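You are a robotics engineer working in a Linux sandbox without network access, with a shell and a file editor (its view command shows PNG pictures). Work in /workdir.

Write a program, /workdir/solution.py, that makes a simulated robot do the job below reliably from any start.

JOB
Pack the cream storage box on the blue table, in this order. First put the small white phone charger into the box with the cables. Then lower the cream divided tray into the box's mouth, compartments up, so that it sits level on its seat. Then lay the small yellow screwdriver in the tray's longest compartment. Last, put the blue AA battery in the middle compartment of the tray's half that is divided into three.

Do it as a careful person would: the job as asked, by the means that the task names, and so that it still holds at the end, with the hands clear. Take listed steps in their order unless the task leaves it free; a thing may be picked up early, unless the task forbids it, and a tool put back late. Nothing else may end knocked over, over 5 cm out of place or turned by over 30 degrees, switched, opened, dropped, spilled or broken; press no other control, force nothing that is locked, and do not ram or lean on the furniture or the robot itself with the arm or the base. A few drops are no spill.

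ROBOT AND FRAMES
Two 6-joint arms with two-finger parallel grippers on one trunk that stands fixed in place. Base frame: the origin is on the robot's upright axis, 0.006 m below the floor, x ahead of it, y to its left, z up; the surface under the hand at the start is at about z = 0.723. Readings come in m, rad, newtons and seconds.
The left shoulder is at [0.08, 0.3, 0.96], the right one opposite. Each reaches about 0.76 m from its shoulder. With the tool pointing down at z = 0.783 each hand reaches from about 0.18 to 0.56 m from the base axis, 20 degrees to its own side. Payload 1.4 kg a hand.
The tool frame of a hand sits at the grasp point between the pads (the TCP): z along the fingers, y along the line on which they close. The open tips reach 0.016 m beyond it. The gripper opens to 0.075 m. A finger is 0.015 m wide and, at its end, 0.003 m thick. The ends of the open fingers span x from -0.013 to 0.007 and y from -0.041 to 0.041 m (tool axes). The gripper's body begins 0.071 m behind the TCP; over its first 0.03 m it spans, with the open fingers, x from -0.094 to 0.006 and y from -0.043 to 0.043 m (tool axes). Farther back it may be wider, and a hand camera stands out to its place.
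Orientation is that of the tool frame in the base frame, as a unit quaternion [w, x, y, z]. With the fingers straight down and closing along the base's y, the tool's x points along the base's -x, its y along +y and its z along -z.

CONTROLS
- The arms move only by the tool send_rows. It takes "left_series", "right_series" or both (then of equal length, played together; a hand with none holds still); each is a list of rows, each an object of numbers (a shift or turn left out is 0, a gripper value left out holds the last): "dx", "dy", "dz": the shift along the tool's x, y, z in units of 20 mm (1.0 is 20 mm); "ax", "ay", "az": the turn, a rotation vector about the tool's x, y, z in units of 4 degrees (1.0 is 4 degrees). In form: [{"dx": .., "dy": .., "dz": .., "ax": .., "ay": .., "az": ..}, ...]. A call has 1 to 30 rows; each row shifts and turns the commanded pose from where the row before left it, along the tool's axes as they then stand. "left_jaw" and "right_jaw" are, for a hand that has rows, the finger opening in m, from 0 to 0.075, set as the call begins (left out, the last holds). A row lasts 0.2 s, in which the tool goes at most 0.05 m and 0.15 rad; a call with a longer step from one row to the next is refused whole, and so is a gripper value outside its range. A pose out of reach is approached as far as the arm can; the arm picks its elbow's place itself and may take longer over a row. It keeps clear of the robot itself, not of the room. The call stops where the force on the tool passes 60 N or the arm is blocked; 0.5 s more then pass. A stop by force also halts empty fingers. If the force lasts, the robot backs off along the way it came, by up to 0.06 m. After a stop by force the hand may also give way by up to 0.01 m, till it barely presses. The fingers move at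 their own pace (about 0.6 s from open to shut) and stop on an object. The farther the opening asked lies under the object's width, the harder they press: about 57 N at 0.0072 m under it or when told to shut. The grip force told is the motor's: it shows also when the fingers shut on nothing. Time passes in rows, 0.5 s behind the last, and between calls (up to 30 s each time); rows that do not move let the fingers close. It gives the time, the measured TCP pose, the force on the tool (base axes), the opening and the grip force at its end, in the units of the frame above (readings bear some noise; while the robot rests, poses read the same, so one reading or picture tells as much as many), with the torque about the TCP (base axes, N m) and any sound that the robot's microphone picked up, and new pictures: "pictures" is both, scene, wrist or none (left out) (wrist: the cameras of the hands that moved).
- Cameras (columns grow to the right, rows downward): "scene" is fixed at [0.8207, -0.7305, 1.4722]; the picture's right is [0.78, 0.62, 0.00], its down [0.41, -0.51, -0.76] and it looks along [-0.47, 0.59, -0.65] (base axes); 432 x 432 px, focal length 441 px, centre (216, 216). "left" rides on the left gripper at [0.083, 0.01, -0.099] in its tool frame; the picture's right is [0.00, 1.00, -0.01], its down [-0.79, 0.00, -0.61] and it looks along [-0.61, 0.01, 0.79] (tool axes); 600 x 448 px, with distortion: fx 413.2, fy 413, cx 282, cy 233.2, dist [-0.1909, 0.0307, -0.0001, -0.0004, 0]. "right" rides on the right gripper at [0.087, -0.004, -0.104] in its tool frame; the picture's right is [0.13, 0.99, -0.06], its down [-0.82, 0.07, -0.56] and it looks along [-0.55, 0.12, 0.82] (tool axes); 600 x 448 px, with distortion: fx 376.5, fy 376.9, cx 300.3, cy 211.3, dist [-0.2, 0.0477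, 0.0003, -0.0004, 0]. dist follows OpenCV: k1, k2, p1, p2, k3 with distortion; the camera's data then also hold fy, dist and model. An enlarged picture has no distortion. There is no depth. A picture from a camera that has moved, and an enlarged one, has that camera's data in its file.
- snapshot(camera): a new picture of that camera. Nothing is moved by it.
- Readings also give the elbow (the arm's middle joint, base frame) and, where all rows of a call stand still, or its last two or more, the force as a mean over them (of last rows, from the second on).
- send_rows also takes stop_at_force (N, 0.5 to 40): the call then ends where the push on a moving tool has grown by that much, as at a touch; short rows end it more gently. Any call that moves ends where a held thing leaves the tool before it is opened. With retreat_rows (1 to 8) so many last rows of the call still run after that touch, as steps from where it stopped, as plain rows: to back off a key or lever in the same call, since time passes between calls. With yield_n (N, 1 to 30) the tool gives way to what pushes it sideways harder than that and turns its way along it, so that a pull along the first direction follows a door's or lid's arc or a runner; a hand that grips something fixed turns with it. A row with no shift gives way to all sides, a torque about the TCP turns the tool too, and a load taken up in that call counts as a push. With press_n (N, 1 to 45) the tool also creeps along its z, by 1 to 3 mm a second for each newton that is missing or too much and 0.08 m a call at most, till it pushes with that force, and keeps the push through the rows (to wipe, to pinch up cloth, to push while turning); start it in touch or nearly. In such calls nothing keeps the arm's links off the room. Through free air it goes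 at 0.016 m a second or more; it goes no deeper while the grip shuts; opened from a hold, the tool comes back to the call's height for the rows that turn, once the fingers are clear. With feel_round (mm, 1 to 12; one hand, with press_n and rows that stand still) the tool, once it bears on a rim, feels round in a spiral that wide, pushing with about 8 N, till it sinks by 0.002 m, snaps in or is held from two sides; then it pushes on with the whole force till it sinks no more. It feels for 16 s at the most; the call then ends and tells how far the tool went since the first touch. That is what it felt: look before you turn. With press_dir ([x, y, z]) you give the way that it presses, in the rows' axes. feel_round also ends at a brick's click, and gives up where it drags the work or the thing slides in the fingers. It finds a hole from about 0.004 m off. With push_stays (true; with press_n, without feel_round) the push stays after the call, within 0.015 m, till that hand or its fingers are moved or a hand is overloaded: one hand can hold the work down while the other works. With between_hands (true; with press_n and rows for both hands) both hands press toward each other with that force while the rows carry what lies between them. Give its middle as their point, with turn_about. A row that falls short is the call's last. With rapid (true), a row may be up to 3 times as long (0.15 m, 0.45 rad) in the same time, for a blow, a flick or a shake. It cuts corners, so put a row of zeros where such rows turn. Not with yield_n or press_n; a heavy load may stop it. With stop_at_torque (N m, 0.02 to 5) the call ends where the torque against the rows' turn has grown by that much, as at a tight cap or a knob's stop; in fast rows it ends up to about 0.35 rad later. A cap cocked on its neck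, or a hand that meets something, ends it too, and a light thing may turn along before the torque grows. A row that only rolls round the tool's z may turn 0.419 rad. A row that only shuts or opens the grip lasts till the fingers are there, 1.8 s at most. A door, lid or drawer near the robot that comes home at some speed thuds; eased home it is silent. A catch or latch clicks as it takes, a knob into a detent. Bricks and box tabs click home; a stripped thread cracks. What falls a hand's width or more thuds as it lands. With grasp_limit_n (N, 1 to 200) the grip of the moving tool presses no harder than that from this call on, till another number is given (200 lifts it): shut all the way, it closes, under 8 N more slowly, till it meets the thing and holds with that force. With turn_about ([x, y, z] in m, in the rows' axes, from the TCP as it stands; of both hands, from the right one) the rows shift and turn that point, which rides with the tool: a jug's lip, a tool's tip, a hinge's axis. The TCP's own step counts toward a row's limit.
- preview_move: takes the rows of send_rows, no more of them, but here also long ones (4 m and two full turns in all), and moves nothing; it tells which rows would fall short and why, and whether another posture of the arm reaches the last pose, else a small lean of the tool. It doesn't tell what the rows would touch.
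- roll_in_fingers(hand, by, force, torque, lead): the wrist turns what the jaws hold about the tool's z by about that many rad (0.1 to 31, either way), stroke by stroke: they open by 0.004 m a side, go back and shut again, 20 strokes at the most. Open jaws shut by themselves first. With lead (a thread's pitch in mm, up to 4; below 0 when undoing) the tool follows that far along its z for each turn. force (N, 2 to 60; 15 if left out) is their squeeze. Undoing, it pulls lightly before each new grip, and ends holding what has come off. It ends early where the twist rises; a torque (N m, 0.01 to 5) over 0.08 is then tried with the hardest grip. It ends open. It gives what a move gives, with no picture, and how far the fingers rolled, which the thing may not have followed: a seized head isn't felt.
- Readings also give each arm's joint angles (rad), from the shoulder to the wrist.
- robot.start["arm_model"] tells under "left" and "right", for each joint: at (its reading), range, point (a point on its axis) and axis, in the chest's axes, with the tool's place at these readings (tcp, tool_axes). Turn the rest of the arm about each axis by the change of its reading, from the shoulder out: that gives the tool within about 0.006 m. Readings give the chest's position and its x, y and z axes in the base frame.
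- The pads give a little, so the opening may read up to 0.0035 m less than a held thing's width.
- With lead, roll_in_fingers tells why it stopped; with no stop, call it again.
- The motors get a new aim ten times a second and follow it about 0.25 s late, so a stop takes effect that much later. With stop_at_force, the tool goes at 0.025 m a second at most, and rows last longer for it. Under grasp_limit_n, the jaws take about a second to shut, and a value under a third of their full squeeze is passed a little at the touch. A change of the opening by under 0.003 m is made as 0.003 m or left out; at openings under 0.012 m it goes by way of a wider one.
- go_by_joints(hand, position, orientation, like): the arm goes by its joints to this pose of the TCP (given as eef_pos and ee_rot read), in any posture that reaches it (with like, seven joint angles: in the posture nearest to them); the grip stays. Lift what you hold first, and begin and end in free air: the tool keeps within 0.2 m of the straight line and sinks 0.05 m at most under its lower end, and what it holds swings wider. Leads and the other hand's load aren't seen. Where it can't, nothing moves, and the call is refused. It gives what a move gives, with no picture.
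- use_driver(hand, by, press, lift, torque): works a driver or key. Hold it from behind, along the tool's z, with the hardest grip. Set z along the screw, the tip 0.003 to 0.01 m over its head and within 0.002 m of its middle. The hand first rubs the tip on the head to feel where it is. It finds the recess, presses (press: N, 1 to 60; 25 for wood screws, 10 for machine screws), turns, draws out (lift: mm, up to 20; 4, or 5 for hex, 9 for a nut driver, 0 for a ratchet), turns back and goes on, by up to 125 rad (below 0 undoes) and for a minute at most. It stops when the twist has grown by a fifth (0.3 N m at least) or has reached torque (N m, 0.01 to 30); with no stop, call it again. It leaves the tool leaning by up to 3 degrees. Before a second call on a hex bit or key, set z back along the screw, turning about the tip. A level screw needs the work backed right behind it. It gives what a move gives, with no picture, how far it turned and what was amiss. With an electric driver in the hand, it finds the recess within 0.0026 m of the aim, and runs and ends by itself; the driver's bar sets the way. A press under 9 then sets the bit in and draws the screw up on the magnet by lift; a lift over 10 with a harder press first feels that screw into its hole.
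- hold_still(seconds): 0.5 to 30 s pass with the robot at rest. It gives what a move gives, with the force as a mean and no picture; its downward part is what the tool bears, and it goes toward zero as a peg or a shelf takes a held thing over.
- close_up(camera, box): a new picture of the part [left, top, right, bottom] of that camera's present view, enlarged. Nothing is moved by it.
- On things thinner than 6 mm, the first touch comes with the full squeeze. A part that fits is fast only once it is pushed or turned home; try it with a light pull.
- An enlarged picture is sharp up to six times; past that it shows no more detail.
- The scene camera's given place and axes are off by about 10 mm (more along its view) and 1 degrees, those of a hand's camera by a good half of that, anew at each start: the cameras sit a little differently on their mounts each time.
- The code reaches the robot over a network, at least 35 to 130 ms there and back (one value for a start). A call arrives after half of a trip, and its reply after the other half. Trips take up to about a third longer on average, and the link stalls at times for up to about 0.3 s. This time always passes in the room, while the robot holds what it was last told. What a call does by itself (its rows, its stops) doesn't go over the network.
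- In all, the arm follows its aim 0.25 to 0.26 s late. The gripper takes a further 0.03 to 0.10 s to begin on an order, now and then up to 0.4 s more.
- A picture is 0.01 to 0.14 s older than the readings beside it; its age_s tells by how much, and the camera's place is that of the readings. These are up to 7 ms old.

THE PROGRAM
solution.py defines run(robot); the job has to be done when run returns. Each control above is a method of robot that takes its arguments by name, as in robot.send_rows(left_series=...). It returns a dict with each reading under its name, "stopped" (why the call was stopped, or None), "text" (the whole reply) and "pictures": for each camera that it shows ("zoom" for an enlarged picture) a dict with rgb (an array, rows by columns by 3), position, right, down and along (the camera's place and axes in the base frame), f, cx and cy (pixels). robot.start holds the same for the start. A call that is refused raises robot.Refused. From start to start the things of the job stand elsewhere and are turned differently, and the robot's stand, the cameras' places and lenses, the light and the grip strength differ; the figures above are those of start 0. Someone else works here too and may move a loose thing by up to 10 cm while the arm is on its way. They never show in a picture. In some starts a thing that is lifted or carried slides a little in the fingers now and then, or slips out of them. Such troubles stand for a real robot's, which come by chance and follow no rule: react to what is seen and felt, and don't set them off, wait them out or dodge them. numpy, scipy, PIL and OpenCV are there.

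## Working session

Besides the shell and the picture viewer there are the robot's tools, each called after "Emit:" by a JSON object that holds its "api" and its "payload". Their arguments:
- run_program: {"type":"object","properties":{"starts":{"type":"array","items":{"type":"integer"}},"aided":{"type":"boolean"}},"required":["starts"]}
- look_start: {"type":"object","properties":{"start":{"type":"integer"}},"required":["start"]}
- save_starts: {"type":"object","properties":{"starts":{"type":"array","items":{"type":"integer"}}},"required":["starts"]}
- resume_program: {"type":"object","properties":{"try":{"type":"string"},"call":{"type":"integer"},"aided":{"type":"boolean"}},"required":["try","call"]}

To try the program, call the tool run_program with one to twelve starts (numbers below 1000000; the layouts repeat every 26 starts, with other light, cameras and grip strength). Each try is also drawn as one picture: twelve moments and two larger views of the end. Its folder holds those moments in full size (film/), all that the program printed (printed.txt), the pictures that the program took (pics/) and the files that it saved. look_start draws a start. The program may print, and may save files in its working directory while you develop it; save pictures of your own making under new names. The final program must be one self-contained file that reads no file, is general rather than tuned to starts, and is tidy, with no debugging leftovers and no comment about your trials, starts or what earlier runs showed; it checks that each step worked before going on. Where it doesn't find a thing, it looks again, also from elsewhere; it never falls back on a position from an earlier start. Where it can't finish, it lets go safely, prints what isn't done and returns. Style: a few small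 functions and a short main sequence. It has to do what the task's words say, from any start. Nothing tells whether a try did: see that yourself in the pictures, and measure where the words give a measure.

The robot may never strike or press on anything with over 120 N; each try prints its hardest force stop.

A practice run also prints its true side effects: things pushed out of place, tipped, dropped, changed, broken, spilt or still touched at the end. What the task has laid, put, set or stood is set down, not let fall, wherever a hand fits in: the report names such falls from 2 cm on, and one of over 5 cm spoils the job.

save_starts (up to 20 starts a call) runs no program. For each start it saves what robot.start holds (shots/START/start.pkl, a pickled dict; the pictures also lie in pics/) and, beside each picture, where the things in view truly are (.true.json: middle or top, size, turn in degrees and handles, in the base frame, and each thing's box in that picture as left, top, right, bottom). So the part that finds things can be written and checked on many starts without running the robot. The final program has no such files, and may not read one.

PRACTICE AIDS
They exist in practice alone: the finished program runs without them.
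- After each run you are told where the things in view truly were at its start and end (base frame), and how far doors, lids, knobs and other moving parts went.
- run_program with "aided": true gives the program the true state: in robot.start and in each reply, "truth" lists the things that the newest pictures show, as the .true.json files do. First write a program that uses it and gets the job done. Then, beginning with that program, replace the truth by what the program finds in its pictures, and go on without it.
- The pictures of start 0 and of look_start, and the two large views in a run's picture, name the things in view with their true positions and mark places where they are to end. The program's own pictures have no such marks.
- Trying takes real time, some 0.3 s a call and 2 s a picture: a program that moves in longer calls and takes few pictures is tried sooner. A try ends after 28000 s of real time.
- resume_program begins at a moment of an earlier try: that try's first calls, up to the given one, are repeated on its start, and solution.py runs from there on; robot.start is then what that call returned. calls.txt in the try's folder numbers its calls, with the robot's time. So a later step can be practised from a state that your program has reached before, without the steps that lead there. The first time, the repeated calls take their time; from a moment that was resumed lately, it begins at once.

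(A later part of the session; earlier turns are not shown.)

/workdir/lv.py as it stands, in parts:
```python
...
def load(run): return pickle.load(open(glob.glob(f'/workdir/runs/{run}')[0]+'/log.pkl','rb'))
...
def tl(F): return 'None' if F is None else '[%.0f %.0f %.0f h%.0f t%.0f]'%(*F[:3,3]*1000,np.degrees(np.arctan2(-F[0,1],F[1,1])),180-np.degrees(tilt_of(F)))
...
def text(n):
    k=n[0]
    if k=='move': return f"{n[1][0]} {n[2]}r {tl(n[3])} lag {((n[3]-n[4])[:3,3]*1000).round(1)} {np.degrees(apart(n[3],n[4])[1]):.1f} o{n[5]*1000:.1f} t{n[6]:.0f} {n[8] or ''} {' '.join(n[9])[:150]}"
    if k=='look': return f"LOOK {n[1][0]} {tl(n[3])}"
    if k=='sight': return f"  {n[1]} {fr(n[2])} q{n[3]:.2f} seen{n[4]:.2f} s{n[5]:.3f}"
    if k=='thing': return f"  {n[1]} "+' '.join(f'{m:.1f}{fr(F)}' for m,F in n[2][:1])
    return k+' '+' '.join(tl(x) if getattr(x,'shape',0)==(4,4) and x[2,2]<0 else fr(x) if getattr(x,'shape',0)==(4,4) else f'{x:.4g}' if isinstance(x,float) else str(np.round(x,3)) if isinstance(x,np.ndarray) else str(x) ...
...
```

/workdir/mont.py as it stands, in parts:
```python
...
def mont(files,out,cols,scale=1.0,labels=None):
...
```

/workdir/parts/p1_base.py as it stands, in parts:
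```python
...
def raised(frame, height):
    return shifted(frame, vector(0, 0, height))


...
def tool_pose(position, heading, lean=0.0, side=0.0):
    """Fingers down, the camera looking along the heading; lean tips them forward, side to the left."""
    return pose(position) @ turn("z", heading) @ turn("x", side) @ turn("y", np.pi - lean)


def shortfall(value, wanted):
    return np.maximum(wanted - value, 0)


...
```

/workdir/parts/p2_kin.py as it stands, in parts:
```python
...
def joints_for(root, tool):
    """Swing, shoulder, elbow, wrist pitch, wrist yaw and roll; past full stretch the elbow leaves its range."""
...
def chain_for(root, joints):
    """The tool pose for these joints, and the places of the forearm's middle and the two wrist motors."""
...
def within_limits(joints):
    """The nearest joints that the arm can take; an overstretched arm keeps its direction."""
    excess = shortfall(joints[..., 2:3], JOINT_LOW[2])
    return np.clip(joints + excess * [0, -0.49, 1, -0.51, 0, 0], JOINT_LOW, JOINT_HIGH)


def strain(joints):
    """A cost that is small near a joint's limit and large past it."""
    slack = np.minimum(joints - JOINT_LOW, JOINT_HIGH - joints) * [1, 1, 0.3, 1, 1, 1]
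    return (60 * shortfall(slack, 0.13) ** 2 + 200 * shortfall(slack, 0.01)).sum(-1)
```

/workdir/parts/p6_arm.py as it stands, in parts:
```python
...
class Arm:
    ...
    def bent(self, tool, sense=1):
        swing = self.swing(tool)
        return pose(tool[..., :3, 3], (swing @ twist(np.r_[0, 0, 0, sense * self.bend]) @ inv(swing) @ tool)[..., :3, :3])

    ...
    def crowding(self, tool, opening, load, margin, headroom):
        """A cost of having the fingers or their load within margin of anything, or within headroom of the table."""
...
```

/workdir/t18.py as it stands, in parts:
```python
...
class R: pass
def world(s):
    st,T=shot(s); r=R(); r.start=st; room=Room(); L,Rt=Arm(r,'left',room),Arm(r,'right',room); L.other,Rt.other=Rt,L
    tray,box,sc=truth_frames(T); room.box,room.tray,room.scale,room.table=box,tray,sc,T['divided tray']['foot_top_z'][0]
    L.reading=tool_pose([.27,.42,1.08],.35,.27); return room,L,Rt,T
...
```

Emit:
{"api": "run_program", "payload": {"starts": [54,55,56,57,58,59,60,61,62,63,64,65], "aided": true}}

```text
start 54: the program ran to its end; ended at 310 s after 189 calls; force stops 0; side effects: none; picture: runs/021_start54/film.png
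truly, at the start (base frame, m): phone charger middle [0.466, -0.246, 0.788], turned -121.0 degrees; divided tray middle [0.446, 0.303, 0.797], turned 19.0 degrees; tray seat in the storage box's mouth top [0.52, 0.004, 0.904], turned 180.0 degrees; small screwdriver middle [0.619, -0.388, 0.783], turned -174.0 degrees; long tray compartment top [0.491, 0.274, 0.78], turned 19.0 degrees; aa battery middle [0.551, -0.219, 0.784], turned -5.0 degrees; middle tray compartment top [0.44, 0.344, 0.78], turned 19.0 degrees; blower cord middle [0.504, -0.081, 0.857]; grey cable USB plug middle [0.531, 0.091, 0.857], turned 93.0 degrees; black audio cable middle [0.554, 0.097, 0.852]; laptop power adapter middle [0.488, 0.059, 0.86], turned 89.0 degrees; hot air blower middle [0.519, -0.076, 0.844], turned -176.0 degrees; thin cable jack middle [0.516, 0.057, 0.85], turned 6.0 degrees; router power adapter middle [0.5, 0.046, 0.829], turned -89.0 degrees; blower plug middle [0.473, -0.028, 0.846], turned -35.0 degrees; modem middle [0.532, -0.031, 0.797], turned -90.0 degrees
truly, at the end (base frame, m): divided tray middle [0.52, 0.004, 0.925], turned 90.0 degrees; tray seat in the storage box's mouth top [0.52, 0.004, 0.904], turned 180.0 degrees; long tray compartment top [0.561, 0.038, 0.907], turned 90.0 degrees; aa battery middle [0.475, 0.017, 0.914], turned -55.0 degrees
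truly, parts that move: blower switch slides from 0 (shut) to 9 (open) mm: -0 at the start, -0 to -0 on the way, -0 at the end; left lid latch turns from 0 (shut) to 100 (open) degrees: 0 at the start, 0 to 0 on the way, 0 at the end; lid carry handle turns from 0 (shut) to 180 (open) degrees: -0 at the start, -0 to -0 on the way, -0 at the end
The box is packed.
cpu 36 looks 36

start 55: the program ran to its end; ended at 384 s after 230 calls; force stops 0; side effects: none; picture: runs/021_start55/film.png
truly, at the start (base frame, m): phone charger middle [0.344, -0.296, 0.717], turned 112.0 degrees; divided tray middle [0.484, 0.315, 0.726], turned 159.0 degrees; tray seat in the storage box's mouth top [0.508, -0.041, 0.822], turned -6.0 degrees; small screwdriver middle [0.544, -0.393, 0.713], turned 123.0 degrees; long tray compartment top [0.469, 0.361, 0.71], turned 159.0 degrees; aa battery middle [0.489, -0.296, 0.714], turned -97.0 degrees; middle tray compartment top [0.464, 0.283, 0.71], turned 159.0 degrees; coiled cable USB plug middle [0.436, -0.119, 0.776], turned -172.0 degrees; black audio cable middle [0.468, -0.121, 0.775]; grey cable middle [0.46, -0.117, 0.768]; first audio cable jack middle [0.479, -0.078, 0.782], turned -68.0 degrees; laptop power adapter middle [0.53, -0.093, 0.782], turned -97.0 degrees; monitor power adapter middle [0.463, -0.072, 0.754], turned 85.0 degrees; thin black cable middle [0.477, -0.066, 0.772]; coiled cable jack middle [0.449, -0.047, 0.784], turned 11.0 degrees; coiled black cable middle [0.483, -0.051, 0.783]
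truly, at the end (base frame, m): divided tray middle [0.506, -0.041, 0.841], turned 84.0 degrees; tray seat in the storage box's mouth top [0.508, -0.041, 0.822], turned -6.0 degrees; small screwdriver middle [0.554, -0.008, 0.831], turned 105.0 degrees; long tray compartment top [0.547, -0.014, 0.825], turned 84.0 degrees; aa battery middle [0.478, -0.026, 0.832], turned -36.0 degrees; middle tray compartment top [0.47, -0.029, 0.825], turned 84.0 degrees
truly, parts that move: blower switch slides from 0 (shut) to 8 (open) mm: -0 at the start, -0 to -0 on the way, -0 at the end; blower fan turns from 0 (shut) to 360 (open) degrees: -0 at the start, -0 to -0 on the way, -0 at the end; left lid latch turns from 0 (shut) to 100 (open) degrees: 0.2 at the start, 0.2 to 0.2 on the way, 0.2 at the end; lid carry handle turns from 0 (shut) to 180 (open) degrees: -0 at the start, -0 to -0 on the way, -0 at the end; right lid latch turns from 0 (shut) to 100 (open) degrees: 91.6 at the start, 91.6 to 91.6 on the way, 91.6 at the end
Setback: the left arm did not get there: out of reach
The box is packed.
cpu 43 looks 46

start 56: the program ran to its end; ended at 300 s after 193 calls; force stops 0; side effects: none; picture: runs/021_start56/film.png
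truly, at the start (base frame, m): phone charger middle [0.359, -0.193, 0.702], turned 68.0 degrees; divided tray middle [0.411, 0.285, 0.71], turned -2.0 degrees; tray seat in the storage box's mouth top [0.41, 0.0, 0.806], turned 2.0 degrees; small screwdriver middle [0.504, -0.38, 0.697], turned -35.0 degrees; long tray compartment top [0.44, 0.247, 0.695], turned -2.0 degrees; aa battery middle [0.492, -0.277, 0.698], turned 127.0 degrees; middle tray compartment top [0.419, 0.322, 0.695], turned -2.0 degrees; coiled cable USB plug middle [0.35, -0.087, 0.76], turned -164.0 degrees; coiled cable jack middle [0.353, -0.016, 0.768], turned 19.0 degrees; black audio cable middle [0.382, -0.085, 0.759]; first audio cable jack middle [0.387, -0.041, 0.766], turned -59.0 degrees; grey cable middle [0.374, -0.083, 0.752]; thin cable USB plug middle [0.382, -0.073, 0.757], turned -149.0 degrees; blower cord middle [0.422, 0.077, 0.765]; grey cable USB plug middle [0.403, -0.079, 0.763], turned -85.0 degrees; coiled black cable middle [0.386, -0.014, 0.768]
truly, at the end (base frame, m): divided tray middle [0.41, 0.002, 0.825], turned -88.0 degrees; tray seat in the storage box's mouth top [0.41, 0.0, 0.806], turned 2.0 degrees; small screwdriver middle [0.375, -0.033, 0.814], turned 104.0 degrees; long tray compartment top [0.374, -0.03, 0.809], turned -88.0 degrees; aa battery middle [0.451, -0.002, 0.815], turned 109.0 degrees; middle tray compartment top [0.448, -0.005, 0.809], turned -88.0 degrees
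truly, parts that move: blower switch slides from 0 (shut) to 8 (open) mm: -0 at the start, -0 to -0 on the way, -0 at the end; lid carry handle turns from 0 (shut) to 180 (open) degrees: -0 at the start, -0 to -0 on the way, -0 at the end; right lid latch turns from 0 (shut) to 100 (open) degrees: 86.5 at the start, 86.5 to 86.5 on the way, 86.5 at the end; left lid latch turns from 0 (shut) to 100 (open) degrees: 0.1 at the start, 0.1 to 0.1 on the way, 0.1 at the end
The box is packed.
cpu 33 looks 36

start 57: the program ran to its end; ended at 314 s after 202 calls; force stops 0; side effects: none; picture: runs/021_start57/film.png
truly, at the start (base frame, m): phone charger middle [0.532, -0.37, 0.802], turned -160.0 degrees; divided tray middle [0.458, 0.28, 0.811], turned 14.0 degrees; tray seat in the storage box's mouth top [0.511, -0.022, 0.921], turned -11.0 degrees; small screwdriver middle [0.604, -0.346, 0.796], turned 101.0 degrees; long tray compartment top [0.502, 0.247, 0.793], turned 14.0 degrees; aa battery middle [0.525, -0.229, 0.798], turned -24.0 degrees; middle tray compartment top [0.456, 0.324, 0.793], turned 14.0 degrees; hot air blower middle [0.528, 0.059, 0.859], turned -6.0 degrees; blower cord middle [0.544, 0.061, 0.873]; modem middle [0.506, 0.016, 0.811], turned 79.0 degrees; coiled cable jack middle [0.444, -0.024, 0.877], turned 6.0 degrees; storage box middle [0.511, -0.022, 0.875], turned -11.0 degrees; coiled black cable middle [0.482, -0.031, 0.877]; thin black cable middle [0.474, -0.048, 0.864]; storage box lid middle [0.743, 0.345, 0.817], turned -85.0 degrees; monitor power adapter middle [0.458, -0.054, 0.844], turned 81.0 degrees
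truly, at the end (base frame, m): divided tray middle [0.51, -0.023, 0.943], turned 79.0 degrees; tray seat in the storage box's mouth top [0.511, -0.022, 0.921], turned -11.0 degrees; small screwdriver middle [0.56, 0.005, 0.931], turned 113.0 degrees; long tray compartment top [0.558, 0.003, 0.925], turned 79.0 degrees; aa battery middle [0.468, 0.004, 0.933], turned -52.0 degrees
truly, parts that move: blower switch slides from 0 (shut) to 10 (open) mm: -0 at the start, -0 to -0 on the way, -0 at the end; lid carry handle turns from 0 (shut) to 180 (open) degrees: -0 at the start, -0 to -0 on the way, -0 at the end; right lid latch turns from 0 (shut) to 100 (open) degrees: 86.6 at the start, 86.6 to 86.6 on the way, 86.6 at the end; left lid latch turns from 0 (shut) to 100 (open) degrees: 0.2 at the start, 0.2 to 0.2 on the way, 0.2 at the end
Setback: it slipped out of the fingers
The box is packed.
cpu 34 looks 35

start 58: the program ran to its end; ended at 294 s after 188 calls; force stops 0; side effects: none; picture: runs/021_start58/film.png
truly, at the start (base frame, m): phone charger middle [0.411, -0.27, 0.729], turned -172.0 degrees; divided tray middle [0.431, 0.231, 0.737], turned 93.0 degrees; tray seat in the storage box's mouth top [0.452, -0.086, 0.838], turned -6.0 degrees; small screwdriver middle [0.438, -0.423, 0.724], turned 24.0 degrees; long tray compartment top [0.468, 0.265, 0.721], turned 93.0 degrees; aa battery middle [0.338, -0.317, 0.725], turned -57.0 degrees; middle tray compartment top [0.392, 0.236, 0.721], turned 93.0 degrees; black audio cable middle [0.411, -0.169, 0.789]; coiled cable USB plug middle [0.378, -0.167, 0.789], turned -171.0 degrees; grey cable USB plug middle [0.433, -0.166, 0.793], turned -94.0 degrees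; grey cable middle [0.403, -0.166, 0.781]; first audio cable jack middle [0.422, -0.125, 0.796], turned -67.0 degrees; laptop power adapter middle [0.476, -0.14, 0.796], turned -97.0 degrees; thin black cable middle [0.42, -0.112, 0.786]; monitor power adapter middle [0.406, -0.119, 0.767], turned 85.0 degrees; router power adapter middle [0.466, -0.127, 0.767], turned 85.0 degrees
truly, at the end (base frame, m): divided tray middle [0.453, -0.086, 0.858], turned 84.0 degrees; tray seat in the storage box's mouth top [0.452, -0.086, 0.838], turned -6.0 degrees; small screwdriver middle [0.493, -0.054, 0.847], turned -82.0 degrees; long tray compartment top [0.495, -0.058, 0.841], turned 84.0 degrees; aa battery middle [0.419, -0.078, 0.847], turned 101.0 degrees; middle tray compartment top [0.415, -0.074, 0.841], turned 84.0 degrees
truly, parts that move: left lid latch turns from 0 (shut) to 100 (open) degrees: 0.1 at the start, 0.1 to 0.1 on the way, 0.1 at the end; lid carry handle turns from 0 (shut) to 180 (open) degrees: -0 at the start, -0 to -0 on the way, -0 at the end; blower switch slides from 0 (shut) to 9 (open) mm: -0 at the start, -0 to -0 on the way, -0 at the end; right lid latch turns from 0 (shut) to 100 (open) degrees: 86.6 at the start, 86.6 to 86.6 on the way, 86.6 at the end
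The box is packed.
cpu 32 looks 33

start 59: the program ran to its end; ended at 388 s after 260 calls; force stops 0; side effects: aa battery was let fall 3 cm into its place; picture: runs/021_start59/film.png
truly, at the start (base frame, m): phone charger middle [0.477, -0.112, 0.797], turned -50.0 degrees; divided tray middle [0.59, 0.389, 0.806], turned -72.0 degrees; tray seat in the storage box's mouth top [0.638, 0.06, 0.915], turned -2.0 degrees; small screwdriver middle [0.551, -0.313, 0.791], turned 144.0 degrees; long tray compartment top [0.561, 0.343, 0.788], turned -72.0 degrees; aa battery middle [0.625, -0.297, 0.793], turned -89.0 degrees; middle tray compartment top [0.632, 0.394, 0.788], turned -72.0 degrees; blower cord middle [0.657, 0.147, 0.867]; coiled cable jack middle [0.573, 0.047, 0.872], turned 16.0 degrees; coiled black cable middle [0.611, 0.047, 0.871]; grey cable middle [0.592, -0.03, 0.853]; black audio cable middle [0.601, -0.034, 0.861]; storage box middle [0.638, 0.06, 0.869], turned -2.0 degrees; thin black cable middle [0.606, 0.029, 0.858]; monitor power adapter middle [0.592, 0.021, 0.838], turned 90.0 degrees; grey cable USB plug middle [0.625, -0.027, 0.866], turned -89.0 degrees
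truly, at the end (base frame, m): divided tray middle [0.637, 0.059, 0.936], turned -92.0 degrees; tray seat in the storage box's mouth top [0.638, 0.06, 0.915], turned -2.0 degrees; small screwdriver middle [0.602, 0.028, 0.924], turned 120.0 degrees; long tray compartment top [0.594, 0.026, 0.918], turned -92.0 degrees; aa battery middle [0.693, 0.075, 0.925], turned -46.0 degrees; middle tray compartment top [0.678, 0.05, 0.918], turned -92.0 degrees
truly, parts that move: blower switch slides from 0 (shut) to 9 (open) mm: -0 at the start, -0 to -0 on the way, -0 at the end; left lid latch turns from 0 (shut) to 100 (open) degrees: 0.1 at the start, 0.1 to 0.1 on the way, 0.1 at the end
The box is packed.
cpu 49 looks 46

start 60: the program ran to its end; ended at 399 s after 232 calls; force stops 0; side effects: none; picture: runs/021_start60/film.png
truly, at the start (base frame, m): phone charger middle [0.354, -0.364, 0.801], turned 154.0 degrees; divided tray middle [0.445, 0.323, 0.81], turned -123.0 degrees; tray seat in the storage box's mouth top [0.472, -0.028, 0.921], turned 2.0 degrees; small screwdriver middle [0.449, -0.387, 0.795], turned -50.0 degrees; long tray compartment top [0.39, 0.317, 0.792], turned -123.0 degrees; aa battery middle [0.545, -0.221, 0.797], turned -5.0 degrees; middle tray compartment top [0.476, 0.293, 0.792], turned -123.0 degrees; black audio cable middle [0.44, -0.125, 0.866]; monitor power adapter middle [0.428, -0.071, 0.843], turned 93.0 degrees; thin black cable middle [0.441, -0.062, 0.864]; coiled black cable middle [0.445, -0.044, 0.876]; blower cord middle [0.487, 0.06, 0.873]; hot air blower middle [0.471, 0.054, 0.858], turned 6.0 degrees; storage box middle [0.472, -0.028, 0.874], turned 2.0 degrees; wide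 paint brush middle [0.71, -0.321, 0.798], turned -88.0 degrees; storage box lid middle [0.721, 0.292, 0.816], turned -88.0 degrees
truly, at the end (base frame, m): divided tray middle [0.472, -0.03, 0.942], turned -88.0 degrees; tray seat in the storage box's mouth top [0.472, -0.028, 0.921], turned 2.0 degrees; long tray compartment top [0.431, -0.066, 0.924], turned -88.0 degrees; aa battery middle [0.505, -0.026, 0.931], turned -19.0 degrees; middle tray compartment top [0.515, -0.037, 0.924], turned -88.0 degrees
truly, parts that move: left lid latch turns from 0 (shut) to 100 (open) degrees: 0 at the start, 0 to 0 on the way, 0 at the end; blower switch slides from 0 (shut) to 10 (open) mm: -0 at the start, -0 to -0 on the way, -0 at the end; lid carry handle turns from 0 (shut) to 180 (open) degrees: -0 at the start, -0 to -0 on the way, -0 at the end; right lid latch turns from 0 (shut) to 100 (open) degrees: 86.4 at the start, 86.4 to 86.4 on the way, 86.4 at the end
The box is packed.
cpu 46 looks 52

start 61: the program ran to its end; ended at 284 s after 174 calls; force stops 0; side effects: none; picture: runs/021_start61/film.png
truly, at the start (base frame, m): phone charger middle [0.32, -0.35, 0.725], turned 119.0 degrees; divided tray middle [0.416, 0.218, 0.733], turned -138.0 degrees; tray seat in the storage box's mouth top [0.444, -0.097, 0.831], turned -7.0 degrees; small screwdriver middle [0.445, -0.306, 0.72], turned -133.0 degrees; long tray compartment top [0.367, 0.225, 0.717], turned -138.0 degrees; aa battery middle [0.289, -0.263, 0.721], turned -133.0 degrees; middle tray compartment top [0.435, 0.184, 0.717], turned -138.0 degrees; black audio cable middle [0.404, -0.179, 0.783]; grey cable USB plug middle [0.425, -0.175, 0.787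], turned -94.0 degrees; coiled cable USB plug middle [0.371, -0.176, 0.784], turned -172.0 degrees; grey cable middle [0.396, -0.175, 0.776]; first audio cable jack middle [0.415, -0.135, 0.79], turned -68.0 degrees; laptop power adapter middle [0.467, -0.151, 0.79], turned -98.0 degrees; thin black cable middle [0.413, -0.123, 0.781]; monitor power adapter middle [0.399, -0.129, 0.762], turned 84.0 degrees; router power adapter middle [0.458, -0.138, 0.762], turned 84.0 degrees
truly, at the end (base frame, m): divided tray middle [0.445, -0.099, 0.85], turned -97.0 degrees; tray seat in the storage box's mouth top [0.444, -0.097, 0.831], turned -7.0 degrees; small screwdriver middle [0.406, -0.122, 0.839], turned 112.0 degrees; long tray compartment top [0.403, -0.125, 0.834], turned -97.0 degrees; aa battery middle [0.478, -0.111, 0.841], turned 159.0 degrees; middle tray compartment top [0.481, -0.11, 0.834], turned -97.0 degrees
truly, parts that move: left lid latch turns from 0 (shut) to 100 (open) degrees: 0 at the start, 0 to 0 on the way, 0 at the end; lid carry handle turns from 0 (shut) to 180 (open) degrees: -0 at the start, -0 to -0 on the way, -0 at the end; blower switch slides from 0 (shut) to 8 (open) mm: -0 at the start, -0 to -0 on the way, -0 at the end; blower fan turns from 0 (shut) to 360 (open) degrees: 0 at the start, 0 to 0 on the way, 0 at the end; right lid latch turns from 0 (shut) to 100 (open) degrees: 86.6 at the start, 86.6 to 86.6 on the way, 86.6 at the end
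The box is packed.
cpu 29 looks 32

start 62: the program ran to its end; ended at 396 s after 242 calls; force stops 0; side effects: none; picture: runs/021_start62/film.png
truly, at the start (base frame, m): phone charger middle [0.386, -0.326, 0.786], turned -18.0 degrees; divided tray middle [0.479, 0.352, 0.795], turned 93.0 degrees; tray seat in the storage box's mouth top [0.453, -0.003, 0.902], turned 160.0 degrees; small screwdriver middle [0.48, -0.452, 0.781], turned 74.0 degrees; long tray compartment top [0.518, 0.388, 0.778], turned 93.0 degrees; aa battery middle [0.37, -0.222, 0.783], turned 132.0 degrees; middle tray compartment top [0.437, 0.358, 0.778], turned 93.0 degrees; blower cord middle [0.409, -0.077, 0.855]; hot air blower middle [0.425, -0.078, 0.841], turned 165.0 degrees; grey cable USB plug middle [0.492, 0.075, 0.854], turned 74.0 degrees; laptop power adapter middle [0.441, 0.059, 0.857], turned 70.0 degrees; black audio cable middle [0.516, 0.074, 0.849]; router power adapter middle [0.448, 0.043, 0.827], turned -109.0 degrees; modem middle [0.452, -0.04, 0.795], turned -110.0 degrees; blower plug middle [0.398, -0.017, 0.844], turned -54.0 degrees; thin black cable middle [0.493, 0.017, 0.847]
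truly, at the end (base frame, m): divided tray middle [0.452, -0.001, 0.923], turned 70.0 degrees; tray seat in the storage box's mouth top [0.453, -0.003, 0.902], turned 160.0 degrees; small screwdriver middle [0.513, 0.026, 0.911], turned 100.0 degrees; long tray compartment top [0.502, 0.017, 0.905], turned 70.0 degrees; aa battery middle [0.422, 0.032, 0.913], turned 131.0 degrees; middle tray compartment top [0.416, 0.021, 0.905], turned 70.0 degrees
truly, parts that move: blower switch slides from 0 (shut) to 9 (open) mm: -0 at the start, -0 to -0 on the way, -0 at the end; blower fan turns from 0 (shut) to 360 (open) degrees: 0 at the start, 0 to 0 on the way, 0 at the end
Setback: the left arm did not get there: out of reach
The box is packed.
cpu 45 looks 48

start 63: the program ran to its end; ended at 319 s after 197 calls; force stops 0; side effects: none; picture: runs/021_start63/film.png
truly, at the start (base frame, m): phone charger middle [0.61, -0.284, 0.732], turned 144.0 degrees; divided tray middle [0.509, 0.288, 0.741], turned -174.0 degrees; tray seat in the storage box's mouth top [0.543, -0.069, 0.84], turned 8.0 degrees; small screwdriver middle [0.634, -0.385, 0.727], turned 168.0 degrees; long tray compartment top [0.473, 0.323, 0.724], turned -174.0 degrees; aa battery middle [0.545, -0.343, 0.728], turned 134.0 degrees; middle tray compartment top [0.505, 0.249, 0.724], turned -174.0 degrees; grey cable middle [0.515, -0.158, 0.784]; black audio cable middle [0.523, -0.16, 0.791]; first audio cable jack middle [0.523, -0.114, 0.799], turned -54.0 degrees; coiled cable jack middle [0.486, -0.09, 0.801], turned 25.0 degrees; monitor power adapter middle [0.506, -0.112, 0.77], turned 99.0 degrees; thin black cable middle [0.518, -0.102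, 0.789]; coiled black cable middle [0.52, -0.086, 0.8]; laptop power adapter middle [0.578, -0.116, 0.799], turned -83.0 degrees; storage box middle [0.543, -0.069, 0.798], turned 8.0 degrees
truly, at the end (base frame, m): divided tray middle [0.544, -0.068, 0.859], turned -83.0 degrees; tray seat in the storage box's mouth top [0.543, -0.07, 0.84], turned 7.0 degrees; small screwdriver middle [0.511, -0.104, 0.849], turned -91.0 degrees; long tray compartment top [0.51, -0.104, 0.843], turned -83.0 degrees; aa battery middle [0.579, -0.071, 0.849], turned -169.0 degrees; middle tray compartment top [0.583, -0.07, 0.843], turned -83.0 degrees
truly, parts that move: blower switch slides from 0 (shut) to 9 (open) mm: -0 at the start, -0 to -0 on the way, -0 at the end; left lid latch turns from 0 (shut) to 100 (open) degrees: 0.2 at the start, 0.2 to 0.2 on the way, 0.2 at the end; lid carry handle turns from 0 (shut) to 180 (open) degrees: -0 at the start, -0 to -0 on the way, -0 at the end; right lid latch turns from 0 (shut) to 100 (open) degrees: 91.1 at the start, 91.1 to 91.1 on the way, 91.1 at the end
Setback: the fingers landed on the tray
The box is packed.
cpu 35 looks 35

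start 64: the program ran to its end; ended at 380 s after 223 calls; force stops 0; side effects: none; picture: runs/021_start64/film.png
truly, at the start (base frame, m): phone charger middle [0.515, -0.277, 0.798], turned 61.0 degrees; divided tray middle [0.588, 0.272, 0.808], turned -16.0 degrees; tray seat in the storage box's mouth top [0.567, -0.071, 0.916], turned -3.0 degrees; small screwdriver middle [0.718, -0.341, 0.793], turned 63.0 degrees; long tray compartment top [0.609, 0.222, 0.79], turned -16.0 degrees; aa battery middle [0.615, -0.265, 0.795], turned -120.0 degrees; middle tray compartment top [0.608, 0.31, 0.79], turned -16.0 degrees; coiled cable USB plug middle [0.492, -0.163, 0.863], turned -168.0 degrees; grey cable middle [0.519, -0.159, 0.855]; black audio cable middle [0.528, -0.163, 0.862]; grey cable USB plug middle [0.551, -0.158, 0.867], turned -90.0 degrees; first audio cable jack middle [0.538, -0.114, 0.871], turned -64.0 degrees; monitor power adapter middle [0.52, -0.109, 0.84], turned 89.0 degrees; coiled cable jack middle [0.501, -0.082, 0.873], turned 15.0 degrees; thin black cable middle [0.534, -0.101, 0.86]; coiled black cable middle [0.539, -0.084, 0.872]
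truly, at the end (base frame, m): divided tray middle [0.567, -0.069, 0.937], turned -93.0 degrees; tray seat in the storage box's mouth top [0.567, -0.071, 0.916], turned -3.0 degrees; small screwdriver middle [0.527, -0.1, 0.925], turned 102.0 degrees; long tray compartment top [0.523, -0.101, 0.919], turned -93.0 degrees; aa battery middle [0.616, -0.085, 0.927], turned 178.0 degrees; middle tray compartment top [0.608, -0.08, 0.919], turned -93.0 degrees
truly, parts that move: blower switch slides from 0 (shut) to 9 (open) mm: -0 at the start, -0 to -0 on the way, -0 at the end
Setback: the charger is not between the fingers
The box is packed.
cpu 43 looks 45

start 65: the program ran to its end; ended at 312 s after 192 calls; force stops 0; side effects: none; picture: runs/021_start65/film.png
truly, at the start (base frame, m): phone charger middle [0.414, -0.308, 0.731], turned -178.0 degrees; divided tray middle [0.396, 0.345, 0.74], turned -81.0 degrees; tray seat in the storage box's mouth top [0.465, 0.021, 0.84], turned -9.0 degrees; small screwdriver middle [0.595, -0.276, 0.726], turned -22.0 degrees; long tray compartment top [0.362, 0.308, 0.723], turned -81.0 degrees; aa battery middle [0.483, -0.341, 0.727], turned 60.0 degrees; middle tray compartment top [0.435, 0.344, 0.723], turned -81.0 degrees; black audio cable middle [0.42, -0.062, 0.791]; grey cable middle [0.412, -0.058, 0.783]; laptop power adapter middle [0.486, -0.035, 0.798], turned -99.0 degrees; coiled cable jack middle [0.403, 0.016, 0.8], turned 9.0 degrees; blower plug middle [0.513, 0.044, 0.786], turned 136.0 degrees; thin cable jack middle [0.461, -0.029, 0.789], turned 178.0 degrees; first audio cable jack middle [0.434, -0.017, 0.798], turned -70.0 degrees; storage box middle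 [0.465, 0.021, 0.798], turned -9.0 degrees; coiled black cable middle [0.438, 0.011, 0.8]
truly, at the end (base frame, m): divided tray middle [0.464, 0.02, 0.86], turned 81.0 degrees; tray seat in the storage box's mouth top [0.465, 0.021, 0.84], turned -9.0 degrees; small screwdriver middle [0.51, 0.05, 0.849], turned 105.0 degrees; long tray compartment top [0.507, 0.046, 0.843], turned 81.0 degrees; aa battery middle [0.426, 0.04, 0.85], turned -9.0 degrees; middle tray compartment top [0.427, 0.034, 0.843], turned 81.0 degrees
truly, parts that move: lid carry handle turns from 0 (shut) to 180 (open) degrees: -0 at the start, -0 to -0 on the way, -0 at the end; blower switch slides from 0 (shut) to 9 (open) mm: -0 at the start, -0 to -0 on the way, -0 at the end; blower fan turns from 0 (shut) to 360 (open) degrees: -0 at the start, -0 to -0 on the way, -0 at the end; left lid latch turns from 0 (shut) to 100 (open) degrees: 0 at the start, 0 to 0 on the way, 0 at the end
The box is packed.
cpu 31 looks 33
```

```bash
cd /workdir; Q=1 python sm.py '021_*' | cut -c1-330; python - <<'EOF'
from lv import *
for r in ('55','62'):
  N=load('021_start'+r)
  for i,n in enumerate(N):
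    if n[0]=='setback' and 'reach' in n[1]:
        for j in range(max(i-4,0),i+4): print(j,text(N[j])[:130], joints_for(np.array([.06,.3,.96]),N[j][4]).round(2) if N[j][0]=='move' and N[j][1]=='left' else '')
EOF
```

```text
021_start54 probe-26 SEAT-1..0 | lag 22@155 F15@93 | ch -18 tray dz0 [20, -68, -32] [13, 44, -31]
021_start55 probe2 probe-13 **191 the left arm did not get there: out of reach** SEAT-0..2 | lag 29@190 F15@91 | ch -12 tray dz0 [41, -48, -31] [13, 32, -30]
021_start56 probe2 probe-26 SEAT1..1 | lag 21@191 F15@155 | ch -15 tray dz0 [36, -39, -32] [6, 44, -31]
021_start57 probe-37 SEAT1..2 **265 it slipped out of the fingers** | lag 21@57 F15@82 | ch -28 tray dz1 [35, -41, -31] [17, 44, -29]
021_start58 probe-1 probe-30 SEAT-2..0 | lag 23@102 F15@54 | ch -18 tray dz1 [37, -37, -31] [5, 36, -31]
021_start59 probe6 probe-8 probe7 probe7 probe-15 SEAT1..2 | lag 29@245 F17@137 | ch -17 tray dz0 [31, -32, -31] [-17, 53, -30]
021_start60 probe0 probe-39 SEAT-0..1 | lag 25@328 F13@321 | ch -27 tray dz-0 [31, -37, -31] [-3, 31, -30]
021_start61 probe-26 SEAT-1..2 | lag 20@91 F14@130 | ch -18 tray dz0 [29, -38, -32] [8, 36, -30]
021_start62 probe3 probe-22 **190 the left arm did not get there: out of reach** SEAT-1..1 | lag 22@268 F13@281 | ch -25 tray dz0 [45, -47, -32] [20, 38, -30]
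021_start63 probe-24 **121 the fingers landed on the tray** SEAT-0..1 | lag 21@119 F18@219 | ch -23 tray dz-0 [33, -39, -30] [8, 36, -30]
021_start64 **79 the charger is not between the fingers** probe-17 SEAT1..2 | lag 22@267 F16@339 | ch -20 tray dz0 [32, -37, -32] [13, 48, -30]
021_start65 probe1 probe-25 SEAT-1..1 | lag 24@65 F15@244 | ch -19 tray dz1 [38, -42, -31] [14, 42, -30]
187 l 2r [472 -92 889 h-7 t39] lag [ 7.2 -4.8 25.4] 4.0 o1.2 t188   [-0.84  0.91  1.03  0.71  0.42 -0.59]
188 l 2r [472 -92 889 h-7 t39] lag [10.5 -7.6 24.6] 5.0 o1.2 t189   [-0.85  0.93  0.98  0.77  0.42 -0.59]
189 l 1r [472 -92 889 h-7 t39] lag [ 7.5 -4.9 25.4] 3.8 o1.2 t190   [-0.84  0.91  1.03  0.71  0.42 -0.59]
190 l 4r [473 -91 890 h-6 t39] lag [ 8.4 -4.7 26.9] 0.2 o20.2 t191   [-0.85  0.85  1.16  0.58  0.43 -0.61]
191 setback the left arm did not get there: out of reach 
192 l 7r [474 -91 956 h-6 t40] lag [0.9 0.2 5.2] 0.4 o20.2 t193   [-0.84  0.89  0.74  0.95  0.43 -0.61]
193 r 29r [271 -421 1081 h-20 t15] lag [ 1.2 -0.8  0.7] 0.5 o75.0 t200   
194 l 19r [469 -5 1052 h74 t27] lag [ 2.1 -1.5 -4.9] 0.7 o75.0 t204   [-0.44  0.73  0.68  1.44 -0.37 -1.74]
186 l 2r [410 -38 936 h-22 t25] lag [-1.8  0.8  2.9] 0.4 o1.1 t191   [-0.79  0.66  1.15  0.94  0.17 -0.38]
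187 l 4r [411 -39 936 h-22 t25] lag [-0.6  0.2  2.6] 0.4 o20.4 t192   [-0.79  0.66  1.15  0.94  0.17 -0.38]
188 l 5r [412 -39 999 h-22 t25] lag [ 0.6 -0.1  3.3] 0.3 o20.4 t194   [-0.79  0.69  0.84  1.21  0.17 -0.38]
189 l 30r [493 147 1172 h-8 t42] lag [ 6.6 -8.9  1.1] 2.0 o74.7 t197   [-0.34  0.71  0.07  1.67  0.1  -0.2 ]
190 setback the left arm did not get there: out of reach 
191 r 22r [272 -420 1082 h-20 t16] lag [ 1.5 -0.5  1.6] 0.9 o74.7 t202   
192 l 20r [406 41 1124 h78 t31] lag [-7.3  0.6 -8. ] 1.4 o74.7 t207   [-0.38  0.4   0.91  1.48 -0.44 -1.77]
193 l 1r [406 41 1124 h78 t31] lag [-7.4  0.5 -8. ] 1.4 o74.7 t208   [-0.38  0.4   0.91  1.48 -0.44 -1.77]
```

```bash
cd /workdir && cat > t19.py <<'EOF'
from t18 import *
N=load('021_start62'); room,L,R,T=world(62%26)
def last_(kind,i,name=None): return [n for n in N[:i] if n[0]==kind and (name is None or n[1]==name)][-1]
sv=last_('survey',189); room.scale=sv[3]; room.box=sv[1]; room.tray=raised(sv[1],.004); room.table=sv[1][2,3]-.16*sv[3]
m=last_('move',189,'left'); L.reading,L.command,L.opening=m[3],m[4],m[5]
m=last_('move',189,'right'); R.reading=R.command=m[3]; print(tl(m[3]))
self=L; target=tool_pose([0.27, 0.42, 1.08], 0.35, 0.27)
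joints = np.linspace(self.joints(self.aim), within_limits(self.joints(target)), 16)
across = self.bent(chain_for(self.root, joints)[0])
levels = np.arange(0.65, 1.25, 0.015)
routes = raised(across, shortfall(across[:, 2, 3], levels[:, None]))
c=self.crowding(routes, self.opening, self.load, 0.03, 0.05)
print(np.c_[levels,c.max(1),c.argmax(1),strain(self.joints(routes)).max(1)][20:])
print(self.joints(target))
for r in sorted(glob.glob('runs/021*')):
    N=load(r[5:]); print(r[-2:],[ (n[1][0],n[2],int(n[4][2,3]*1000)) for n in N if n[0]=='move' and n[2]==30])
EOF
python t19.py
```

```text
[333 -161 1162 h87 t38]
[[  0.95    40.934    0.       0.5022]
 [  0.965   40.934    0.       0.5022]
 [  0.98    40.934    0.       0.5022]
 [  0.995   40.934    0.       0.5022]
 [  1.01    34.2687   0.       0.5022]
 [  1.025   22.05     0.       0.5022]
 [  1.04     9.2065   0.      37.7941]
 [  1.055    7.5352   0.      70.2859]
 [  1.07     9.9495   0.     105.2916]
 [  1.085   12.1996   0.     142.9544]
 [  1.1     12.4918   0.     183.4273]
 [  1.115   10.906    0.     226.8745]
 [  1.13     8.253    0.     273.4751]
 [  1.145    5.8535   0.     323.4279]
 [  1.16     3.7082   0.     376.9607]
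 [  1.175    1.4857   0.     434.3483]
 [  1.19     0.0794   0.     495.9477]
 [  1.205    0.       0.     562.2789]
 [  1.22     0.       0.     634.2353]
 [  1.235    0.       0.     713.7503]]
[ 0.5203 -0.1149  1.5137  1.4765 -0.0452  0.1642]
54 [('r', 30, 1070), ('l', 30, 1011), ('r', 30, 993), ('r', 30, 957), ('l', 30, 864), ('l', 30, 1063)]
55 [('r', 30, 1071), ('r', 30, 893), ('r', 30, 904), ('r', 30, 786)]
56 [('r', 30, 1069), ('l', 30, 939), ('r', 30, 890)]
57 [('r', 30, 1104), ('l', 30, 1021), ('r', 30, 1037), ('l', 30, 877), ('l', 30, 1095), ('r', 30, 874)]
58 [('r', 30, 1069), ('r', 30, 939), ('r', 30, 935)]
59 [('r', 30, 1075), ('l', 30, 1001), ('l', 30, 1052), ('r', 30, 918)]
60 [('r', 30, 1100), ('l', 30, 1033), ('r', 30, 984), ('r', 30, 967), ('r', 30, 1009), ('r', 30, 868)]
61 [('r', 30, 1069), ('r', 30, 791), ('r', 30, 920), ('r', 30, 891), ('r', 30, 934)]
62 [('r', 30, 1079), ('l', 30, 1011), ('r', 30, 964), ('l', 30, 1171), ('r', 30, 861), ('r', 30, 1007)]
63 [('r', 30, 1073), ('l', 30, 957), ('r', 30, 803), ('l', 30, 806), ('l', 30, 1018), ('r', 30, 945)]
64 [('r', 30, 1082), ('l', 30, 1017), ('l', 30, 879), ('l', 30, 1061)]
65 [('r', 30, 1070), ('r', 30, 915), ('r', 30, 917), ('l', 30, 979), ('r', 30, 933)]
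```

View /workdir/runs/021_start54/film.png

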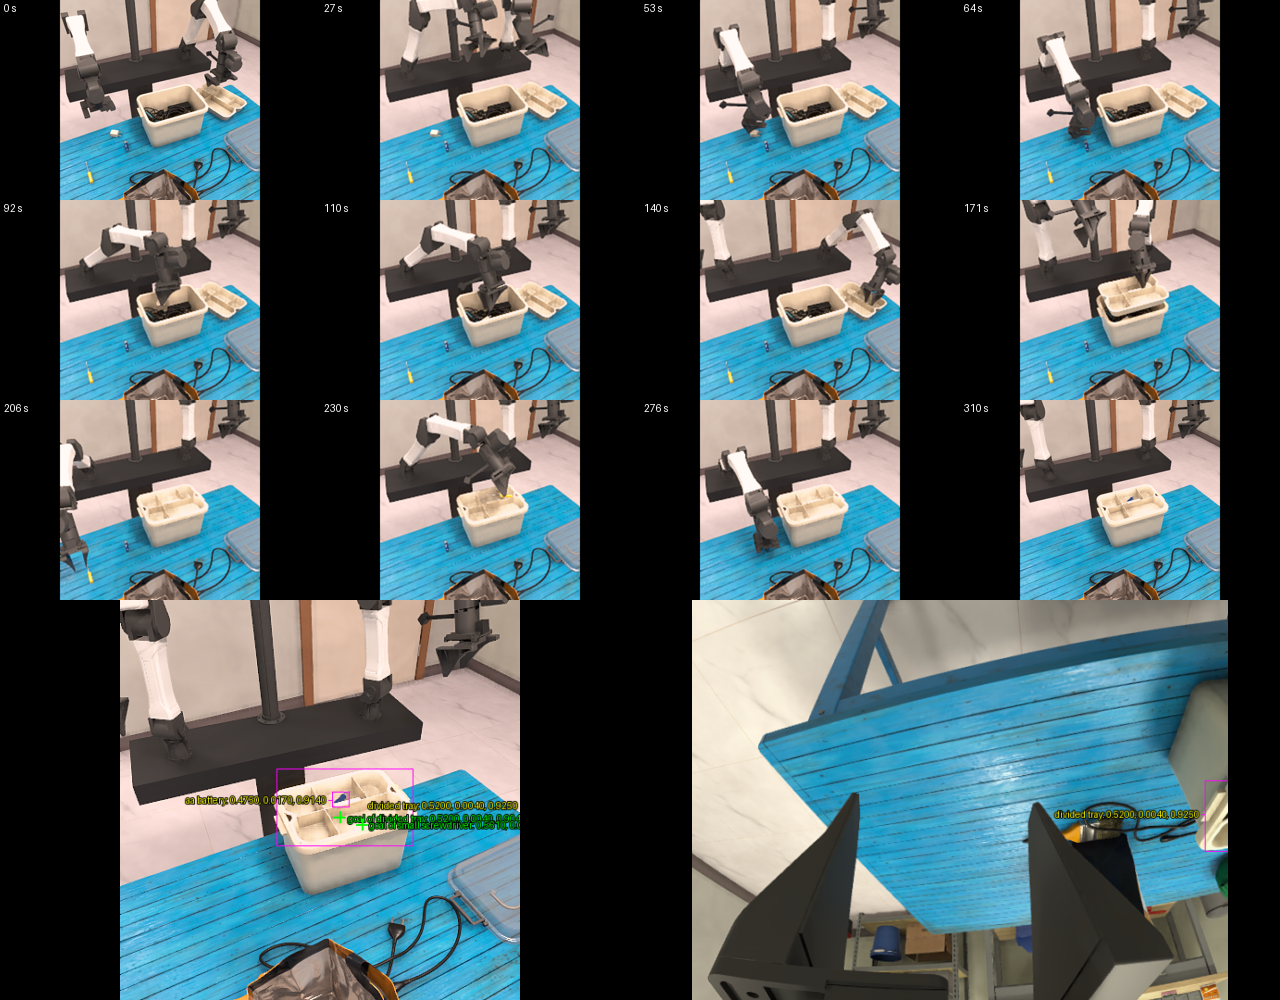

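```bash
cd /workdir && cat > fin.py <<'EOF'
"""fin.py RUNGLOB: montage of the last hand-camera look of each run -> v/a.png"""
from lv import *
R=sorted([r for a in sys.argv[1:] for r in glob.glob('runs/'+a)],key=lambda r:(r[:8],int(r.split('start')[1]))); ims=[]
for r in R:
    N=load(r[5:]); ims.append([n for n in N if n[0]=='look'][-1][2]['rgb'][...,::-1].copy())
mont(ims,'v/a.png',4,.65,[r[5:] for r in R])
EOF
python fin.py '021_*'; python lv.py 021_start63 102:135 m | cut -c1-170; python - <<'EOF'
from lv import *
N=load('021_start59')
for j in range(len(N)-26,len(N)): print(j,text(N[j])[:150], joints_for(np.array([.06,-.3,.96]),N[j][4]).round(2) if N[j][0]=='move' else '')
EOF
```

```text
102 l 13r [465 320 959 h73 t26] lag [-3.   2.3  1.5] 0.6 o75.0 t110  
103 l 1r [465 320 959 h73 t26] lag [-3.   2.4  1.5] 0.6 o75.0 t111  
104 LOOK l [465 320 959 h73 t26]  tray [510 282 760 y-175 t0.2] q0.98 seen0.95 s0.959
106 grasp tray [-39 -24 -13 h90 t45] 5.47
107 l 30r [548 314 811 h-84 t44] lag [1.2 3.8 5. ] 1.0 o75.0 t118  
108 l 1r [547 314 810 h-85 t44] lag [-0.   3.7  3.9] 0.8 o75.0 t119  
109 l 1r [547 314 810 h-85 t44] lag [-0.   3.8  4. ] 0.8 o75.0 t120  
110 LOOK l [547 314 810 h-85 t44]  tray [512 283 759 y-175 t0.6] q0.90 seen0.85 s0.959
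112 l 1r [548 314 809 h-85 t44] lag [-0.   2.8  4.2] 0.6 o75.0 t122  
113 l 3r [552 312 788 h-85 t45] lag [3.7 3.7 6.7] 1.3 o33.8 t123  
114 l 1r [548 310 781 h-85 t45] lag [3.7 3.4 5.9] 1.2 o33.8 t124  
115 l 1r [549 311 775 h-85 t45] lag [4.3 3.3 6.4] 1.2 o33.8 t124  
116 l 1r [546 310 766 h-85 t45] lag [1.8 2.4 3.5] 0.6 o34.0 t125  
117 l 1r [546 310 766 h-85 t45] lag [0.1 1.1 9.1] 0.3 o34.0 t126  
118 l 1r [547 310 766 h-85 t45] lag [-1.6  0.1 14.8] 0.8 o34.1 t127  
119 l 1r [547 310 765 h-84 t45] lag [-2.8 -0.8 20.5] 1.6 o34.1 t128  
120 l 2r [546 309 767 h-85 t46] lag [2.6 1.7 6. ] 0.5 o33.8 t129  
121 setback the fingers landed on the tray
122 l 5r [545 309 818 h-85 t46] lag [-1.8 -0.5 -8.5] 1.1 o33.8 t130  
123 r 1r [273 -419 1081 h-20 t16] lag [2.6 0.6 0.7] 0.5 o75.0 t131  
124 l 15r [488 266 954 h-93 t23] lag [ 0.5 -0.1 -6.5] 1.5 o75.0 t135  
125 l 1r [488 266 954 h-93 t23] lag [ 0.5 -0.1 -6.5] 1.3 o75.0 t135  
126 LOOK l [488 266 954 h-93 t23]  tray [513 290 758 y-175 t0.2] q0.98 seen0.92 s0.959
128 grasp tray [-39 -24 -13 h90 t45] 5.47
129 l 15r [551 318 808 h-85 t44] lag [1.5 0.1 4.2] 0.7 o75.0 t140  
130 l 1r [551 318 808 h-85 t44] lag [1.4 0.1 4.1] 0.7 o75.0 t141  
131 LOOK l [551 318 808 h-85 t44]  tray [512 285 759 y-174 t0.7] q0.90 seen0.84 s0.959
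133 l 1r [547 314 797 h-84 t45] lag [-1.5  1.  -7.9] 0.7 o75.0 t143  
134 l 2r [551 313 794 h-84 t45] lag [1.1 1.6 0.5] 0.7 o34.4 t144  
407 r 1r [626 -304 803 h-78 t27] lag [ 2.1 -0.4 15. ] 1.1 o19.1 t356   [ 0.04  1.16  0.8   0.93 -0.41  1.39]
408 r 4r [626 -304 803 h-78 t28] lag [ 2.3 -0.3 15.1] 1.1 o14.0 t357   [ 0.04  1.16  0.8   0.93 -0.41  1.39]
409 r 6r [622 -305 853 h-78 t27] lag [ -3.9  -0.6 -10.2] 1.2 o14.0 t359   [ 0.04  1.13  0.56  1.18 -0.41  1.39]
410 place battery [ 0.001 -0.002  0.006 -2.664 -0.101 -0.796] 20.65 
411 r 22r [660 41 1017 h-71 t57] lag [-0.2 -2.  -3.7] 0.8 o14.0 t364   [ 0.57  1.08  0.42  0.72 -0.47  1.73]
412 r 1r [660 41 1017 h-72 t57] lag [-0.2 -2.1 -3.4] 0.7 o14.0 t365   [ 0.57  1.08  0.42  0.72 -0.47  1.73]
413 LOOK r [660 41 1017 h-72 t57] 
414   tray [639 55 957 y-90 t1.9] q0.71 seen0.40 s1.047 
415 r 1r [658 39 1017 h-71 t56] lag [-1.2 -0.7 -7.2] 1.1 o14.0 t367   [ 0.57  1.07  0.42  0.73 -0.46  1.72]
416 r 4r [666 44 991 h-72 t58] lag [-1.6 -1.1  1.6] 0.7 o14.0 t368   [ 0.57  1.04  0.64  0.52 -0.46  1.72]
417 r 1r [666 44 982 h-72 t57] lag [-1.9 -1.2 -1.4] 0.5 o14.0 t369   [ 0.57  1.05  0.64  0.52 -0.46  1.72]
418 r 1r [666 43 976 h-72 t57] lag [-2.  -2.  -1.2] 0.7 o14.0 t370   [ 0.57  1.05  0.66  0.5  -0.47  1.73]
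419 r 1r [667 44 979 h-72 t58] lag [-1.2 -1.7  7.6] 0.2 o14.0 t371   [ 0.57  1.05  0.69  0.47 -0.47  1.72]
420 r 1r [666 44 965 h-72 t57] lag [-1.6 -1.4  0.1] 0.4 o14.0 t372   [ 0.57  1.05  0.71  0.46 -0.46  1.73]
421 r 1r [668 45 964 h-72 t58] lag [ 0.1 -0.4  5. ] 0.2 o14.0 t372   [ 0.57  1.04  0.74  0.43 -0.46  1.72]
422 r 1r [670 46 964 h-72 t59] lag [ 3.4  1.5 10.9] 1.8 o14.0 t373   [ 0.57  1.04  0.77  0.42 -0.46  1.72]
423 r 2r [668 45 963 h-72 t58] lag [ 5.7  2.8 16.1] 3.1 o14.0 t374   [ 0.57  1.04  0.76  0.45 -0.46  1.73]
424 r 2r [668 45 966 h-72 t58] lag [ 0.2 -0.8  3. ] 0.5 o14.0 t375   [ 0.57  1.05  0.72  0.45 -0.46  1.73]
425 r 4r [669 46 971 h-73 t58] lag [ 1.8 -0.2  7.5] 1.2 o24.8 t377   [ 0.57  1.05  0.72  0.45 -0.46  1.73]
426 r 5r [664 41 1024 h-73 t58] lag [ 1.  -0.8 -3.4] 0.4 o24.8 t378   [ 0.57  1.07  0.42  0.71 -0.46  1.73]
427 r 9r [575 -4 1109 h-92 t46] lag [ 2.5  2.5 -5.6] 0.3 o74.9 t381   [0.36 0.73 0.64 1.02 0.34 1.91]
428 r 1r [575 -5 1109 h-92 t46] lag [ 2.4  2.3 -5.9] 0.4 o74.9 t382   [0.36 0.73 0.64 1.02 0.34 1.91]
429 LOOK r [575 -5 1109 h-92 t46] 
430   battery -2.0[701 66 925 y-46 t0.0] 
431 l 1r [272 421 1079 h20 t16] lag [ 2.4  0.6 -1.3] 0.4 o74.9 t383   [ 1.29  0.83 -5.48  7.64 -0.22  0.92]
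432 r 19r [273 -421 1079 h-20 t16] lag [ 3.1 -0.6 -0.9] 0.6 o74.9 t388   [-0.52 -0.11  1.51  1.48  0.05 -0.16]
```

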